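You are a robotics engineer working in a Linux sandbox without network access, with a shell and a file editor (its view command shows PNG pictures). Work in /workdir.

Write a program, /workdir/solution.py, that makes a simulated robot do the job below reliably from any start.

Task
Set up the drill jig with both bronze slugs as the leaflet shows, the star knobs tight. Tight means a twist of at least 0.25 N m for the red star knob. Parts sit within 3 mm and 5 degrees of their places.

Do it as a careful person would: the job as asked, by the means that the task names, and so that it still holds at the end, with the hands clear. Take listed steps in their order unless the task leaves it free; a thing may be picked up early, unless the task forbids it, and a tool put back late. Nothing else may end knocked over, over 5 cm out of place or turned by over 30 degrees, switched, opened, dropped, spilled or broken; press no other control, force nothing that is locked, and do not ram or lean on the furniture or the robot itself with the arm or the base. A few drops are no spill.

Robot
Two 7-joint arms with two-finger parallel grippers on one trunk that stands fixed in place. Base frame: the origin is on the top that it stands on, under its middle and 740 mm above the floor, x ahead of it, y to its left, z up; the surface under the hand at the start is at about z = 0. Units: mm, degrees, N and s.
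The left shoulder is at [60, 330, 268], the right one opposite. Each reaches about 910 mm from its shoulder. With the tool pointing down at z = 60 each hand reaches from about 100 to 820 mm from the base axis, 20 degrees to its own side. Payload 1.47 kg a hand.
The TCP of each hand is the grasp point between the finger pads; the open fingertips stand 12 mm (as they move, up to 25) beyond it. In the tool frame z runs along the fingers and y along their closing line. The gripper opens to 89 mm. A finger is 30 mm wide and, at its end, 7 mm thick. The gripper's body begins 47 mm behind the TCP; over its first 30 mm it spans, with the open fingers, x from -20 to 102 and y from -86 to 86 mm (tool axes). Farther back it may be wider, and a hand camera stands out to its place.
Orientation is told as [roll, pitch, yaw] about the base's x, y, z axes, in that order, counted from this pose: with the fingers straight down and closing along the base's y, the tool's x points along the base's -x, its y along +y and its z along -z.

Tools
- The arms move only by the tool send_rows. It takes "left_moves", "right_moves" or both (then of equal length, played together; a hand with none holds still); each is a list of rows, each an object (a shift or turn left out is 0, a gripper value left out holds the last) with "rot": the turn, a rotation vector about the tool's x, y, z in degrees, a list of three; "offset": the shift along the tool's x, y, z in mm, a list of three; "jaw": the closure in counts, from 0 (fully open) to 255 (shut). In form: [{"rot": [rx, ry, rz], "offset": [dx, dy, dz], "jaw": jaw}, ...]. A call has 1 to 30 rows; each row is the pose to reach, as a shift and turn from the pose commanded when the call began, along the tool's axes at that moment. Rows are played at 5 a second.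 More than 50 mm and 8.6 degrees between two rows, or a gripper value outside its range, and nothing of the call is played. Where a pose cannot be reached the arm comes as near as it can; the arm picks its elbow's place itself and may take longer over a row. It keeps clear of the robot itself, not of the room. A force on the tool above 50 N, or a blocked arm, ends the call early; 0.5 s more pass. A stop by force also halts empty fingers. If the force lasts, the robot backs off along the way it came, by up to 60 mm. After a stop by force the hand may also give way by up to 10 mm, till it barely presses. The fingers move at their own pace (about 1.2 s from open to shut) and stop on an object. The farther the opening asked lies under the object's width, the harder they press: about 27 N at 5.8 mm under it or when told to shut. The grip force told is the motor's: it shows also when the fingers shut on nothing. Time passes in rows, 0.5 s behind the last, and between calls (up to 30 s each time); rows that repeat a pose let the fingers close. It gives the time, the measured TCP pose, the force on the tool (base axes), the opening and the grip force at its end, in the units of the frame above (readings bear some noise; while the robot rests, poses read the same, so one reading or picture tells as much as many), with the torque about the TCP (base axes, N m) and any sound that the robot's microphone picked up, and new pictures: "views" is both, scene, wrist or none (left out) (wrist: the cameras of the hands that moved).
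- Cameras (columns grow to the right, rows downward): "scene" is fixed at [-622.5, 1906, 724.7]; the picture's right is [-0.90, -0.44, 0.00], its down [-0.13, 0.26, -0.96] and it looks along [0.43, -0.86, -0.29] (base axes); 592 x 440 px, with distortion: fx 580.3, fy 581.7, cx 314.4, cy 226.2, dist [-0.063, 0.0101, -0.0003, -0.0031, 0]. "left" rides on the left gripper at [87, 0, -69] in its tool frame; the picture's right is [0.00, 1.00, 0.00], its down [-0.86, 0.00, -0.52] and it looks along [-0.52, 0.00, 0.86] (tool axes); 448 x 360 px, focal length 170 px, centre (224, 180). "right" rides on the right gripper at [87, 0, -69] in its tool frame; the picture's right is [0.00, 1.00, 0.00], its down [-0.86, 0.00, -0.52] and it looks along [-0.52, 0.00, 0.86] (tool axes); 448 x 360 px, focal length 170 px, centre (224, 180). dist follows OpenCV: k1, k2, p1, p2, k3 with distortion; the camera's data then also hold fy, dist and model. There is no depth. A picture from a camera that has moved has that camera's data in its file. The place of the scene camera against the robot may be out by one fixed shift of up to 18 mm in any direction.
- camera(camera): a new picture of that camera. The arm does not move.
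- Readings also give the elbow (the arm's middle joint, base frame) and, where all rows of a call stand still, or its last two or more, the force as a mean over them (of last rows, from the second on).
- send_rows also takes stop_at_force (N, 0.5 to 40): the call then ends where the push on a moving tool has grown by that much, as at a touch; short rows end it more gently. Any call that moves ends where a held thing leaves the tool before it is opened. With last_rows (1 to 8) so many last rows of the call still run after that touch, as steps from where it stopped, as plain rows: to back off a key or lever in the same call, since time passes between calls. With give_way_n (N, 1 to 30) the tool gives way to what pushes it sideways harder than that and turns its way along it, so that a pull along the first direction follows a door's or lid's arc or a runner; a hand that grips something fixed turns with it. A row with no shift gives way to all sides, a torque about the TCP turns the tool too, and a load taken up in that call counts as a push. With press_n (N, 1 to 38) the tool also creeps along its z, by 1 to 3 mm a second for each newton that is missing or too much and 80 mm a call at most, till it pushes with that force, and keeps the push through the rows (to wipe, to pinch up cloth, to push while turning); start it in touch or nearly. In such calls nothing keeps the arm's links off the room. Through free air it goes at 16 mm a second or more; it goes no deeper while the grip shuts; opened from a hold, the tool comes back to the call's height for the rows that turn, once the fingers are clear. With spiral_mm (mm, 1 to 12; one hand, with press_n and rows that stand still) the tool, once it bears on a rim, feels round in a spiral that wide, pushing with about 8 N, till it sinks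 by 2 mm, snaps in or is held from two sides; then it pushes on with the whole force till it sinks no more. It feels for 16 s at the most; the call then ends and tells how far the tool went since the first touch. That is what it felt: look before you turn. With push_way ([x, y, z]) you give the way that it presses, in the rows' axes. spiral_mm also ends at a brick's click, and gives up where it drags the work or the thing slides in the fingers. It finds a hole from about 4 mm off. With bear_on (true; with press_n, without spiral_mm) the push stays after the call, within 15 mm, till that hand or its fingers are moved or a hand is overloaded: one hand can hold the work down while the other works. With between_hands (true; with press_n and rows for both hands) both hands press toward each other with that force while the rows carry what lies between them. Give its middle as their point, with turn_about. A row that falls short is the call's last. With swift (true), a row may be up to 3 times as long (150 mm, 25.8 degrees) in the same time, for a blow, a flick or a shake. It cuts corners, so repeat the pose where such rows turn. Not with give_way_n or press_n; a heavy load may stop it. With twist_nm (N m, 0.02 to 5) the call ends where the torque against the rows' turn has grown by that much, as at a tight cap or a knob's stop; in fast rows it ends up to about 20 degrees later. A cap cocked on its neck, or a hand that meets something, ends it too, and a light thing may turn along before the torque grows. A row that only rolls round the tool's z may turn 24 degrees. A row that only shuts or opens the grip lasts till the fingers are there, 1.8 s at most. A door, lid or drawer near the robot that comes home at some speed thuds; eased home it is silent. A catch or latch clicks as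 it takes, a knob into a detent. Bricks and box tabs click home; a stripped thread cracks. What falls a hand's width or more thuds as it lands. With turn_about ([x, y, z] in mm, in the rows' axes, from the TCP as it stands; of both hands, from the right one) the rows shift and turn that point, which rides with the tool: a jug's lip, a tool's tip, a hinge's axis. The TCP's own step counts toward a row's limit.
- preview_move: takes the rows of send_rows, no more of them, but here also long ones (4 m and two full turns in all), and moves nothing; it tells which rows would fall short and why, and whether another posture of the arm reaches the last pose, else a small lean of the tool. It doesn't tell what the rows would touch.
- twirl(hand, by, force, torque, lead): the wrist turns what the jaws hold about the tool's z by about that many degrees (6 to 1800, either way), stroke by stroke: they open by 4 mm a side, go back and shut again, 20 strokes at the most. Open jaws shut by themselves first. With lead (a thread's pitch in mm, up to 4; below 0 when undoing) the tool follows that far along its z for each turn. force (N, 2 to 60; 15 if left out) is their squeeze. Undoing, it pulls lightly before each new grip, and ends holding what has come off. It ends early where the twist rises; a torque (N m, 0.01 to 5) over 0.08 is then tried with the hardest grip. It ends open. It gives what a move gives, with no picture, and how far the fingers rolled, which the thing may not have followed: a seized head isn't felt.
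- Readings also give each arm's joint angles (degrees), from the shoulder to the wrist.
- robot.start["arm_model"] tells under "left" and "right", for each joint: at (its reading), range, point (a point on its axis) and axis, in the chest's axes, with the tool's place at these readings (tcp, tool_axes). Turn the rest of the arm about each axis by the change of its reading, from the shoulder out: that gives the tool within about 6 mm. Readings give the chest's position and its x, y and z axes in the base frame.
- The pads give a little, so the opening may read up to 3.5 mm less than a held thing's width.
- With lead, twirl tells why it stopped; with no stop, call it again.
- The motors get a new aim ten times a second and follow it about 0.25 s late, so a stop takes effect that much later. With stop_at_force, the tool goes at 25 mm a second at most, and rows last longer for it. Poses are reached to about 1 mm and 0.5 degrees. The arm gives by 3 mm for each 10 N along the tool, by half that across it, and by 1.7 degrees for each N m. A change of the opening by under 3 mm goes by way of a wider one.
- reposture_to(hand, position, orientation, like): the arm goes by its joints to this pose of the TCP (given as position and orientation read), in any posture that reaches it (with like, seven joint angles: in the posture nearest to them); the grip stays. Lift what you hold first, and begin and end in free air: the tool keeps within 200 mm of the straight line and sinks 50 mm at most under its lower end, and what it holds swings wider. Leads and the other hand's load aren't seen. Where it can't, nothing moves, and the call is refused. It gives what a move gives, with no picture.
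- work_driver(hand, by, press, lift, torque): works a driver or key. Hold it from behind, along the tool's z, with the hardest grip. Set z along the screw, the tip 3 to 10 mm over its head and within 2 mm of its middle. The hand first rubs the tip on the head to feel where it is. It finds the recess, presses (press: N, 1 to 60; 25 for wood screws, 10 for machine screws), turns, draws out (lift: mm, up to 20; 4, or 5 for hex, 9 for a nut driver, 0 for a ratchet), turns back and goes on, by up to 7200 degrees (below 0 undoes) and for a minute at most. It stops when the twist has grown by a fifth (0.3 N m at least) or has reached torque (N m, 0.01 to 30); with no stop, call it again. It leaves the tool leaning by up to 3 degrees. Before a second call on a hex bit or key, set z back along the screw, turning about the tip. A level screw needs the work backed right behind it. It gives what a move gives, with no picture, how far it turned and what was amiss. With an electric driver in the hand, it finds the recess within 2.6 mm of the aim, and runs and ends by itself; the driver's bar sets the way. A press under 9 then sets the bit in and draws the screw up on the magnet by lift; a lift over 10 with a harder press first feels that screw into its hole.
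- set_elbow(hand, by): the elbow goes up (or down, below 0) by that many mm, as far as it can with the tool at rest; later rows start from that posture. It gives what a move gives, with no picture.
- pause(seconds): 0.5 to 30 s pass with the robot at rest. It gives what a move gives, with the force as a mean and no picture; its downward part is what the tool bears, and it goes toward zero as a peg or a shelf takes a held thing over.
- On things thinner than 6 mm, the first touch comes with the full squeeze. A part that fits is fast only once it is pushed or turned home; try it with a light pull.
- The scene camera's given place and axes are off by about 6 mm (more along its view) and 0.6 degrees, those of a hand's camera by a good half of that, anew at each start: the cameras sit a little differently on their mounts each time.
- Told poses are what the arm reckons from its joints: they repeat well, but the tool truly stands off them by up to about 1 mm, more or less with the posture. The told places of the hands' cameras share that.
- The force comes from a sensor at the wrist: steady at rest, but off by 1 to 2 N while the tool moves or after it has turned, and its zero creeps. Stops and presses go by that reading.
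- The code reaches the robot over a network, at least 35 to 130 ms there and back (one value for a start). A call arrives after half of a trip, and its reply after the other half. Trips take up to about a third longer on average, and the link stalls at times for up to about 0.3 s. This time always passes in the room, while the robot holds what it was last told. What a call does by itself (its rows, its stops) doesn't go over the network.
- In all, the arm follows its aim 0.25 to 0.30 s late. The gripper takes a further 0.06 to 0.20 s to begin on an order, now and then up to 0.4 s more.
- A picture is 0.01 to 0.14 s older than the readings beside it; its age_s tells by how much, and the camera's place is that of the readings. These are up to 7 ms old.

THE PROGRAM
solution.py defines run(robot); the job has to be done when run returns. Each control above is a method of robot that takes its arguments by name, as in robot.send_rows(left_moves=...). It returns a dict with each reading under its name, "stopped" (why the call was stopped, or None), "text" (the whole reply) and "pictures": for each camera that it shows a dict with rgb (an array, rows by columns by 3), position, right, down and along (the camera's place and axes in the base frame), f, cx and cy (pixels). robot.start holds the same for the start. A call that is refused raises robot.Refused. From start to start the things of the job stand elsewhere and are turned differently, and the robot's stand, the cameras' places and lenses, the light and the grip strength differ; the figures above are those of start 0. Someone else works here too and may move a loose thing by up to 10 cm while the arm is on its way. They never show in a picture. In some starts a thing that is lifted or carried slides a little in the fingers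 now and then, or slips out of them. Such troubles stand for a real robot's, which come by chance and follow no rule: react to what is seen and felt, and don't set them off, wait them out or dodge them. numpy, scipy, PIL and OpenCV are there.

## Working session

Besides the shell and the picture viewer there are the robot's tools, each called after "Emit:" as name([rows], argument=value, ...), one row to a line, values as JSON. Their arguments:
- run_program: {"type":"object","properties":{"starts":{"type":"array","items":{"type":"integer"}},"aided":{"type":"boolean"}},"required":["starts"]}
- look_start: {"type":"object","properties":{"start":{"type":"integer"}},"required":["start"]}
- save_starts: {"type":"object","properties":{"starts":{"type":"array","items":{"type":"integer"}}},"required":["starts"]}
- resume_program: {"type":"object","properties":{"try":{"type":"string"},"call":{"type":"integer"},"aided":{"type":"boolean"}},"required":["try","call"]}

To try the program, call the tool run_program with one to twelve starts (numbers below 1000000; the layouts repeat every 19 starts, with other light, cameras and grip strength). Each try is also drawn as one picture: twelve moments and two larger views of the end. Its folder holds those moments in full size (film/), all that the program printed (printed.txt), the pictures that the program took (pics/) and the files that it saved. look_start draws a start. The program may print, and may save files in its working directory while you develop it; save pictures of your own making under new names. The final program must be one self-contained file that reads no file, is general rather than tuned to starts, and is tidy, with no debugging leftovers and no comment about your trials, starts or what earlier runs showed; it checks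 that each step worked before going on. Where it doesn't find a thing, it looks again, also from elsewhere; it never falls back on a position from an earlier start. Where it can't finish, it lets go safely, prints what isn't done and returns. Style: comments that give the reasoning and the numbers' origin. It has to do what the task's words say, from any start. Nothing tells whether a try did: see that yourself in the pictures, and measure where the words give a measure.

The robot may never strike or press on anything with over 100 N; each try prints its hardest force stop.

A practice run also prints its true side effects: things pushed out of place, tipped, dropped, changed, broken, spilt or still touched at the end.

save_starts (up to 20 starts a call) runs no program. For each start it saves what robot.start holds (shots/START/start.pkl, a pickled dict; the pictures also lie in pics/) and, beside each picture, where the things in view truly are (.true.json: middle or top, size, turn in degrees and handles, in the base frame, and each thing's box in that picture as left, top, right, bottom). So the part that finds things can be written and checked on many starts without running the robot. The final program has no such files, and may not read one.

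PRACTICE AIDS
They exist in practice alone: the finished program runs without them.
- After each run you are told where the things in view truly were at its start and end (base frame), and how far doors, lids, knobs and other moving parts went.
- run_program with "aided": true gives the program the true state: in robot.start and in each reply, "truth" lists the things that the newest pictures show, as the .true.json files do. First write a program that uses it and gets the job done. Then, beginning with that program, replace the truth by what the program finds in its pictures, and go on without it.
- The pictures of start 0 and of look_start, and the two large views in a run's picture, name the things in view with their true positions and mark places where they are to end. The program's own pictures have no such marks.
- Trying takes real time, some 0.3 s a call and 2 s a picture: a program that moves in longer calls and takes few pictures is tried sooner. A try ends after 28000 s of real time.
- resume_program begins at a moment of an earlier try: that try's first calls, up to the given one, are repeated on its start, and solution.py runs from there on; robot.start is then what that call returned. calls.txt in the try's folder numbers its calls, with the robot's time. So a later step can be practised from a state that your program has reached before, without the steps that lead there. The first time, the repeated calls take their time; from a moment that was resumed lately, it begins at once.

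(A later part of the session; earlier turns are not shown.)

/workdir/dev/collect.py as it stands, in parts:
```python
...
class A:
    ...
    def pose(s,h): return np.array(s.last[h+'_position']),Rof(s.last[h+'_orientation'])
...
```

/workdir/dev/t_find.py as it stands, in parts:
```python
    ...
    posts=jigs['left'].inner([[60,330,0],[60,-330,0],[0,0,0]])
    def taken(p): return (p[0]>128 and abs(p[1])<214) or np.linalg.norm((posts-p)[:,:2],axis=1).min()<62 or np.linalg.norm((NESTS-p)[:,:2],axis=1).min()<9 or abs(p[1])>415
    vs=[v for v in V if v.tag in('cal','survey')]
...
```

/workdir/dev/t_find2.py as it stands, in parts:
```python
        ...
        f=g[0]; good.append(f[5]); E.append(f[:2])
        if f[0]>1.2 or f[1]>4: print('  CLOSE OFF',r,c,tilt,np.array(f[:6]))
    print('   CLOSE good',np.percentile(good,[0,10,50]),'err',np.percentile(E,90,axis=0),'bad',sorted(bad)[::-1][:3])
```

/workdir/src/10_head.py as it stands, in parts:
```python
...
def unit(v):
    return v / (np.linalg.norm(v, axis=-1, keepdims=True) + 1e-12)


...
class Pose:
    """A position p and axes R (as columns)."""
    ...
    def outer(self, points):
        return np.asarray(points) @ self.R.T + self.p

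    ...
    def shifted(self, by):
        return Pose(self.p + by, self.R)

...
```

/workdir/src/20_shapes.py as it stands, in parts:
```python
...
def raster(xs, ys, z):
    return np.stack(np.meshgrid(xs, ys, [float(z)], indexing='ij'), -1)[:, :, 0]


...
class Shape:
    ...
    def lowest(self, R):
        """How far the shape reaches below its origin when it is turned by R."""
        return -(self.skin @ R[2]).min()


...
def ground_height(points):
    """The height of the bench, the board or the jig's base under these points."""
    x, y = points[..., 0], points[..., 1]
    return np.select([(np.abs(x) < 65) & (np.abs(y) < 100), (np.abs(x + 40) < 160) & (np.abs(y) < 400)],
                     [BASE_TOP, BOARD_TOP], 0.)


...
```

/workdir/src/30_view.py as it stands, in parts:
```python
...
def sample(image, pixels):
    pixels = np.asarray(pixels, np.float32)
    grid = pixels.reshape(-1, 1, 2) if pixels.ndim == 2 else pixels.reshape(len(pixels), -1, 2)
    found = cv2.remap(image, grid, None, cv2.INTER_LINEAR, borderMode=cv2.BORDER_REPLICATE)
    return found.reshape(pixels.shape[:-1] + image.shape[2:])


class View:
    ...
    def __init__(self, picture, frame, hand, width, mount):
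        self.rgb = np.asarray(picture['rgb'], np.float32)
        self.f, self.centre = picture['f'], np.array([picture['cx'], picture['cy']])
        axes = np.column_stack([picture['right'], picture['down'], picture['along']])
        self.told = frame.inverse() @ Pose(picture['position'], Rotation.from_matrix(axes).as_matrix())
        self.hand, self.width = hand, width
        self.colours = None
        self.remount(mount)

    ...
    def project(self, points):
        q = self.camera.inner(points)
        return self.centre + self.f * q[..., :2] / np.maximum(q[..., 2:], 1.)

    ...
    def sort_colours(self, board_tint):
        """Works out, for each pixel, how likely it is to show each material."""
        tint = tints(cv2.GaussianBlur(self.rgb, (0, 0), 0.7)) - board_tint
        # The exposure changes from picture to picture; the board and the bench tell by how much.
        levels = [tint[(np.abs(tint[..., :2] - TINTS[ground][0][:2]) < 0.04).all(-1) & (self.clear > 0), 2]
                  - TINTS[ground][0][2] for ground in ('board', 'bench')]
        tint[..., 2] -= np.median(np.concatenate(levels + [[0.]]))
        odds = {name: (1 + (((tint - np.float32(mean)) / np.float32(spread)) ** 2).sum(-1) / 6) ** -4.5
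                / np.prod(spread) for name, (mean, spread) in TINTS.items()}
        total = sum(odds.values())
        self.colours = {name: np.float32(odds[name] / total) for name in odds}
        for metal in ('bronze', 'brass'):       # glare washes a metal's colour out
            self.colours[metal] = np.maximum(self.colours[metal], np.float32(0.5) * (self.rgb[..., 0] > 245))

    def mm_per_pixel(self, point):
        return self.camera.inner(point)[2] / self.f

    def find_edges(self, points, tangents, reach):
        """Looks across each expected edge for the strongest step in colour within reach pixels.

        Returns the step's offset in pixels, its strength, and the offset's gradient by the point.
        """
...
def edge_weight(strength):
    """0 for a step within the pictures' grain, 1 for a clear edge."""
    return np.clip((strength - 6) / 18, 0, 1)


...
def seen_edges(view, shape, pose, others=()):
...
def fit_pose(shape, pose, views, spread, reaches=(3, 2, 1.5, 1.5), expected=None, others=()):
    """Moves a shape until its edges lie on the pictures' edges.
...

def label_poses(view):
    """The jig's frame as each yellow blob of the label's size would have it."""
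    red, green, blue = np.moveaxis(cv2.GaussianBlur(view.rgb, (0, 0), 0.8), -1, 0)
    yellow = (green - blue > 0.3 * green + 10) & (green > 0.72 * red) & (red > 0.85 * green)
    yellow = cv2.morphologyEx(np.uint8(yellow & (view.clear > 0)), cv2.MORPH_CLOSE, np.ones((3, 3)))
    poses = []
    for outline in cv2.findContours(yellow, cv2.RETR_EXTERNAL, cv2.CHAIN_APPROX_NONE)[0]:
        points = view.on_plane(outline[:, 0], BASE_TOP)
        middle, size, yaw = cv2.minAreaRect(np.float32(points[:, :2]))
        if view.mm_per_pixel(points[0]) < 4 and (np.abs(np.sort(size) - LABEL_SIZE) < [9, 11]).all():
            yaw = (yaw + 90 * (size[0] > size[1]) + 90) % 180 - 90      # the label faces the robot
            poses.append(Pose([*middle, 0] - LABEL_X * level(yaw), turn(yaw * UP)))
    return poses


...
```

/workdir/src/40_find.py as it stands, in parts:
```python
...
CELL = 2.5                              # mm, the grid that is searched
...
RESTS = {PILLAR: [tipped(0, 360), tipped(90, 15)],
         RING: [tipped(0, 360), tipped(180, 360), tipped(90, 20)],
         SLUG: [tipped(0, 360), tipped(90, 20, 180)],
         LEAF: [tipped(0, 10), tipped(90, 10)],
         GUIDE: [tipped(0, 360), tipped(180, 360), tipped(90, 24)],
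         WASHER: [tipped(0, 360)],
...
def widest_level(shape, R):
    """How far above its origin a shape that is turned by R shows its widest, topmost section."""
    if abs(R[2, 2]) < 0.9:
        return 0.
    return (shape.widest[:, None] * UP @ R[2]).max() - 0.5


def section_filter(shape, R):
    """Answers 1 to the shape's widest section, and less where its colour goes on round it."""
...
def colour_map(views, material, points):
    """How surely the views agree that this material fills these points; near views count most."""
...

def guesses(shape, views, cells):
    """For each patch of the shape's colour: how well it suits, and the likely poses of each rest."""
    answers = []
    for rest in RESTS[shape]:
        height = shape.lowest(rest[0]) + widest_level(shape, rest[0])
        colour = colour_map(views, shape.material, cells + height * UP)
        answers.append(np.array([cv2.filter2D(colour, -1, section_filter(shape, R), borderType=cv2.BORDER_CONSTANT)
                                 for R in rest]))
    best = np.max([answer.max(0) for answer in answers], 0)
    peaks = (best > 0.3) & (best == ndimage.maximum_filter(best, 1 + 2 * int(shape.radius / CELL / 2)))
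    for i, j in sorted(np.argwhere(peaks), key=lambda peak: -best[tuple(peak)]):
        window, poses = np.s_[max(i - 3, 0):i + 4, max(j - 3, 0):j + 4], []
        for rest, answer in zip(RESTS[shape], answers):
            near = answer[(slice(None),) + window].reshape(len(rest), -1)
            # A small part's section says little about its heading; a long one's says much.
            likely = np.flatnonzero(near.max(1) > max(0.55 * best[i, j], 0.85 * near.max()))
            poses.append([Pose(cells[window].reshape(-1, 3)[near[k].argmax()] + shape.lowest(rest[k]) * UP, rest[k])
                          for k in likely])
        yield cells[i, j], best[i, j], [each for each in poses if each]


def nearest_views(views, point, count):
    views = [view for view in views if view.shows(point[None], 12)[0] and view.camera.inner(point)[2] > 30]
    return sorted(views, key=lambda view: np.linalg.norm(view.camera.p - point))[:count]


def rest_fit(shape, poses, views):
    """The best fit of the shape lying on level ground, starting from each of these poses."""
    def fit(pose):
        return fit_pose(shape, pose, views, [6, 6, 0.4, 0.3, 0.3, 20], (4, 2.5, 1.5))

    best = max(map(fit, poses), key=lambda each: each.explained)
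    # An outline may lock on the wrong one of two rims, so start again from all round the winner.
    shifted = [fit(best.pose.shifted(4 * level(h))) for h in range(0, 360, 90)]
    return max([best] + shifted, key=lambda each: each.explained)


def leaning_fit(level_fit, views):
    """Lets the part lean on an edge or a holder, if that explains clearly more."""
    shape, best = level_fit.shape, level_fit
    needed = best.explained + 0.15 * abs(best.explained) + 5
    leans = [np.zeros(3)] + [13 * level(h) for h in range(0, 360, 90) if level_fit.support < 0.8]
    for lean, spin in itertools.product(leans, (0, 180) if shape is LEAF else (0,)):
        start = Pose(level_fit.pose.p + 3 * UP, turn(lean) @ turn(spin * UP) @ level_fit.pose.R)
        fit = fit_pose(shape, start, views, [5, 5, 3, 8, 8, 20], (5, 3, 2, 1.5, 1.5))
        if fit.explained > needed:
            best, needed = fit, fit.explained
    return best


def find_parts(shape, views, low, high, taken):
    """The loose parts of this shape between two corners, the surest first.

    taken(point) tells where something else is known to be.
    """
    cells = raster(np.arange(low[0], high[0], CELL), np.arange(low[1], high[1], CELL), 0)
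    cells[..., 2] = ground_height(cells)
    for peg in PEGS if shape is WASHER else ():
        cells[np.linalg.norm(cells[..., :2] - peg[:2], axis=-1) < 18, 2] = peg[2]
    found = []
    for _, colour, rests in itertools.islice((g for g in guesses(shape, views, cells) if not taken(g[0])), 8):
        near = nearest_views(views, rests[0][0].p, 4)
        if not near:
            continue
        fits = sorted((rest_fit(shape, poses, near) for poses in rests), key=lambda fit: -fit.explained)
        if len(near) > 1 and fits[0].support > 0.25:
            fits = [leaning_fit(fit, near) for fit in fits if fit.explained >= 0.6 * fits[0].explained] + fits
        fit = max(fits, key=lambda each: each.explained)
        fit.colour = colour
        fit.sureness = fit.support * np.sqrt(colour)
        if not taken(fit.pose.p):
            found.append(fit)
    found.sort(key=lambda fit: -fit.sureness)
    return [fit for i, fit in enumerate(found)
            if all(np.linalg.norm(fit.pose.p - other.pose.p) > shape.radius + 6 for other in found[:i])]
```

View /workdir/v/a.png

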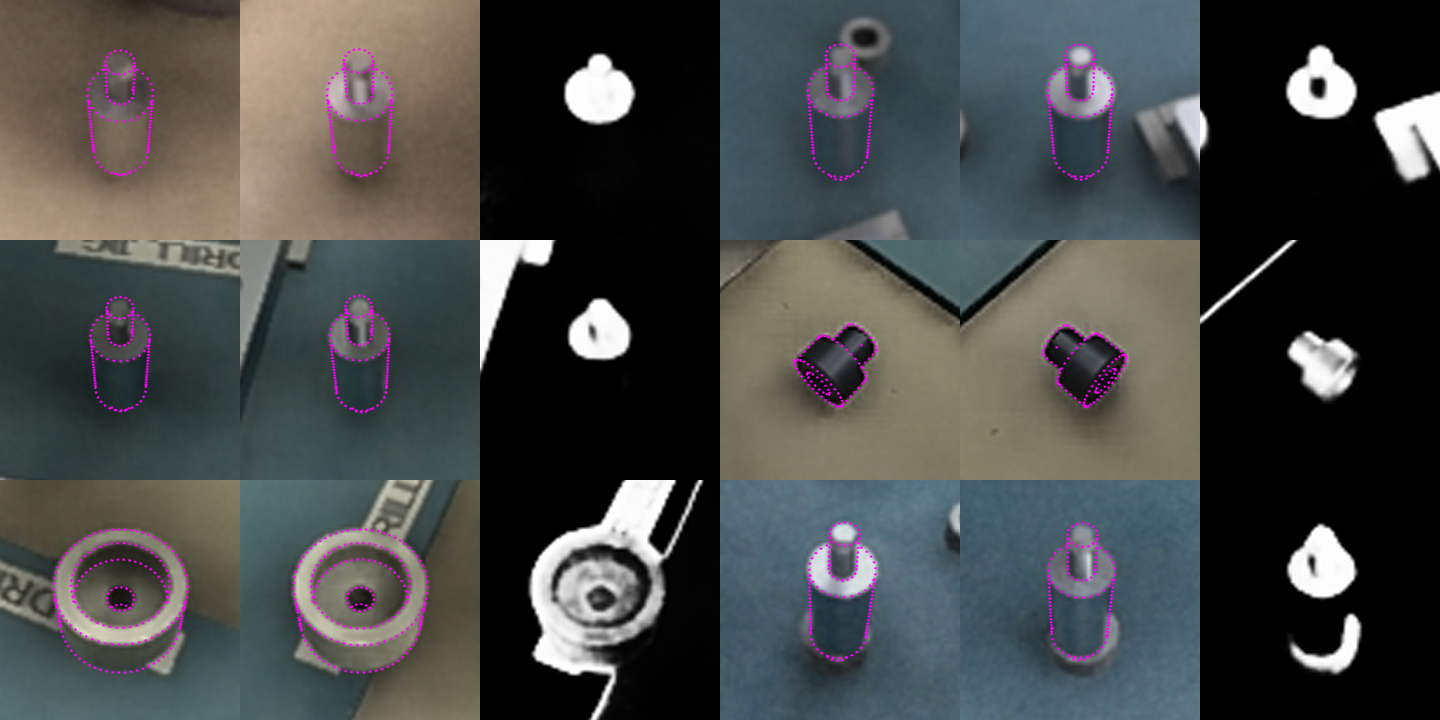

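```bash
cd /workdir; python3 - <<'E'
s=open('src/30_view.py').read()
s=s.replace('''(self.rgb[..., 0] > 245))
''','''(self.rgb[..., 0] > 245))
        # Each pixel's edge as a vector at twice its angle, so that both senses of a step look alike.
        layers = np.dstack([self.rgb * 150 / (50 + cv2.blur(self.rgb.mean(2), (7, 7)))[..., None],
                            40 * (self.colours['board'] + self.colours['bench'])])
        right, down = (cv2.Sobel(layers, cv2.CV_32F, *way) / 4 for way in ((1, 0), (0, 1)))
        doubled = np.dstack([(right ** 2 - down ** 2).sum(2), 2 * (right * down).sum(2)])
        strength = np.sqrt((right ** 2 + down ** 2).sum(2))
        self.ridges = cv2.GaussianBlur(np.float32(unit(doubled) * edge_weight(strength / 1.5)[..., None]), (0, 0), 0.6)
''')
s=s.replace("        self.colours = None\n","        self.colours = self.ridges = None\n")
s=s.replace('''        """Works out, for each pixel, how likely it is to show each material."""''','''        """Works out, for each pixel, how likely it is to show each material, and an edge."""''')
s=s.replace('''def label_poses(view):''','''def slide_onto_edges(shape, pose, views, shifts, others=()):
    """The pose moved by the one of these shifts that meets most edges, and how many it meets."""
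    met = np.zeros(len(shifts))
    for view in views:
        local = seen_edges(view, shape, pose, others)[::2]
        if len(local):
            points = pose.outer(local[:, :3])
            u, v = unit(view.project(points + 0.5 * local[:, 3:] @ pose.R.T) - view.project(points)).T
            ridges = sample(view.ridges, view.project(points + shifts[:, None]))
            met += (ridges * np.column_stack([v ** 2 - u ** 2, -2 * u * v])).sum((1, 2)) - 0.25 * len(local)
    return pose.shifted(shifts[met.argmax()]), met.max()


def label_poses(view):''')
open('src/30_view.py','w').write(s)
s=open('src/40_find.py').read()
a=s.index("def guesses"); b=s.index("def nearest_views")
s=s[:a]+'''def guesses(shape, views, cells, hints):
    """At each hint and each patch of the shape's colour: how well that suits, and the likely poses."""
    answers = []
    for rest in RESTS[shape]:
        height = shape.lowest(rest[0]) + widest_level(shape, rest[0])
        colour = colour_map(views, shape.material, cells + height * UP)
        answers += [cv2.filter2D(colour, -1, section_filter(shape, R), borderType=cv2.BORDER_CONSTANT) for R in rest]
    best, turns = np.max(answers, 0), sum(RESTS[shape], [])
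    peaks = (best > 0.22) & (best == ndimage.maximum_filter(best, 1 + 2 * int(0.7 * shape.radius / CELL)))
    if shape.material == 'pale':
        peaks &= (np.abs(cells[..., :2]) > [75, 110]).any(-1)       # the jig's base is pale all over
    spots = [np.unravel_index(np.linalg.norm(cells[..., :2] - hint[:2], axis=-1).argmin(), best.shape) for hint in hints]
    for i, j in spots + sorted(map(tuple, np.argwhere(peaks)), key=lambda peak: -best[peak]):
        near = np.array([answer[max(i - 2, 0):i + 3, max(j - 2, 0):j + 3].max() for answer in answers])
        yield cells[i, j], max(near.max(), 0.3), [Pose(cells[i, j] + shape.lowest(R) * UP, R)
                                                  for R, suits in zip(turns, near) if suits >= near.max() - 0.3]


'''+s[b:]
a=s.index("def rest_fit"); b=s.index("def leaning_fit")
s=s[:a]+'''def level_fits(shape, poses, views):
    """Fits of the shape on level ground, from the poses that meet most edges within 13 mm."""
    shifts = raster(*[np.arange(-13, 13.1, 1.3)] * 2, 0).reshape(-1, 3)
    slid = sorted((slide_onto_edges(shape, pose, views, shifts) for pose in poses), key=lambda each: -each[1])
    return [fit_pose(shape, pose, views, [3, 3, 0.4, 0.3, 0.3, 20], (3, 2, 1.5)) for pose, _ in slid[:4]]


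'''+s[b:]
a=s.index("def find_parts")
s=s[:a]+'''def find_parts(shape, views, low, high, taken, hints=()):
    """The loose parts of this shape between two corners, the surest first.

    taken(point) tells where something else is known to be; hints are places to try in any case.
    """
    cells = raster(np.arange(low[0], high[0], CELL), np.arange(low[1], high[1], CELL), 0)
    cells[..., 2] = ground_height(cells)
    for peg in PEGS if shape is WASHER else ():
        cells[np.linalg.norm(cells[..., :2] - peg[:2], axis=-1) < 18, 2] = peg[2]
    found = []
    free = (guess for guess in guesses(shape, views, cells, hints) if not taken(guess[0]))
    for _, colour, poses in itertools.islice(free, len(hints) + 12):
        near = nearest_views(views, poses[0].p, 4)
        if not near:
            continue
        fits = sorted(level_fits(shape, poses, near), key=lambda fit: -fit.explained)
        if len(near) > 1 and fits[0].support > 0.3:
            fits += [leaning_fit(fit, near) for fit in fits[:2] if fit.explained >= 0.6 * fits[0].explained]
        fit = max(fits, key=lambda each: each.explained)
        fit.colour = colour
        fit.sureness = fit.support * np.sqrt(colour) * (0.65 if has_lookalike(shape, fit.pose) else 1)
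        if not taken(fit.pose.p):
            found.append(fit)
    found.sort(key=lambda fit: -fit.sureness)
    return [fit for i, fit in enumerate(found)
            if all(np.linalg.norm(fit.pose.p - other.pose.p) > shape.radius + 6 for other in found[:i])]
'''
s=s.replace('''def find_parts(''','''def has_lookalike(shape, pose):
    """Whether the kit itself has something here that could pass for this part."""
    x, y, _ = pose.p
    return {PILLAR: pose.tilt > 45 and abs(x + 181) < 12 and abs(y) < 70,           # the board's label
            GUIDE: np.linalg.norm(NESTS[:, :2] - (x, y), axis=1).min() < 6,
            WASHER: abs(x - LABEL_X) < 12 and abs(y) < 28}.get(shape, False)


def find_parts(''')
open('src/40_find.py','w').write(s)
s=open('dev/t_find.py').read()
s=s.replace(" or np.linalg.norm((NESTS-p)[:,:2],axis=1).min()<9","")
open('dev/t_find.py','w').write(s)
s=open('dev/t_find2.py').read()
s=s.replace("f[0]>1.2","f[0]>2.2")
open('dev/t_find2.py','w').write(s)
E
export OMP_NUM_THREADS=1; (python3 dev/t_find.py 0 & python3 dev/t_find.py 1; wait); echo; python3 dev/t_find2.py
```

```text
start0 12 4; start10 13 6; start20 12 5; start21 14 4; start22 11 4; start23 14 4; start24 11 5; start25 11 5; start26 12 4; start27 12 6; start28 12 4; start30 11 4; start31 11 3; start32 11 3; start33 11 3; start35 10 6; start36 11 5; start37 11 5; 
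rest pillar SURVEY good [0.33 0.46 0.57] bad [('0', [-179.0, -35.0], 90, 0.28), ('10', [-180.0, 34.0], 92, 0.27), ('27', [-180.0, -34.0], 92, 0.26)]
   CLOSE good [0.37 0.44 0.58] err [1.06 0.35] bad [(0.83, '25', [-129.0, -45.0]), (0.43, '10', [-143.0, -48.0]), (0.42, '31', [38.0, -328.0])]
seat ring SURVEY good [0.51 0.53 0.59] bad [('37', [-184.0, 27.0], 90, 0.33), ('23', [-184.0, 12.0], 90, 0.32), ('22', [-184.0, 1.0], 90, 0.29)]
   CLOSE good [0.55 0.57 0.64] err [1.18 0.46] bad [(0.5, '10', [-212.0, 99.0]), (0.43, '21', [-96.0, -181.0]), (0.37, '25', [-187.0, 37.0])]
slug SURVEY good [0.54 0.57 0.66] bad [('27', [-300.0, 135.0], 90, 0.17), ('35', [-302.0, 315.0], 90, 0.14), ('27', [-376.0, 146.0], 90, 0.14)]
   CLOSE good [0.63 0.66 0.77] err [0.97 0.4 ] bad [(0.27, '30', [-39.0, 69.0]), (0.23, '21', [55.0, 76.0]), (0.21, '22', [-242.0, -94.0])]
  OFF 008_start21 jig leaf [481.0, -197.0, 14.0] 0 [  4.48   3.78   4.1    0.82   0.74 424.3 ]
jig leaf SURVEY good [0.64 0.66 0.75] bad []
   CLOSE good [0.65 0.71 0.82] err [1.18 2.5 ] bad []
drill guide SURVEY good [0.5  0.57 0.62] bad [('25', [62.0, 268.0], 90, 0.28), ('33', [-36.0, -271.0], 94, 0.25), ('36', [-90.0, 245.0], 180, 0.23)]
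   CLOSE good [0.6  0.68 0.73] err [0.71 0.22] bad [(0.34, '26', [63.0, -80.0]), (0.34, '25', [-182.0, 296.0]), (0.33, '36', [-91.0, -244.0])]
washer SURVEY good [0.43 0.48 0.6 ] bad [('32', [-54.0, 1.0], 25, 0.23), ('25', [-53.0, -11.0], 22, 0.22), ('33', [-53.0, 1.0], 20, 0.22)]
   CLOSE good [0.63 0.66 0.73] err [0.73 0.09] bad [(0.22, '0', [-185.0, 50.0]), (0.19, '32', [-54.0, 16.0]), (0.18, '33', [-280.0, -173.0])]
star knob SURVEY good [0.59 0.68 0.75] bad []
   CLOSE good [0.69 0.78 0.87] err [0.93 0.35] bad []
```

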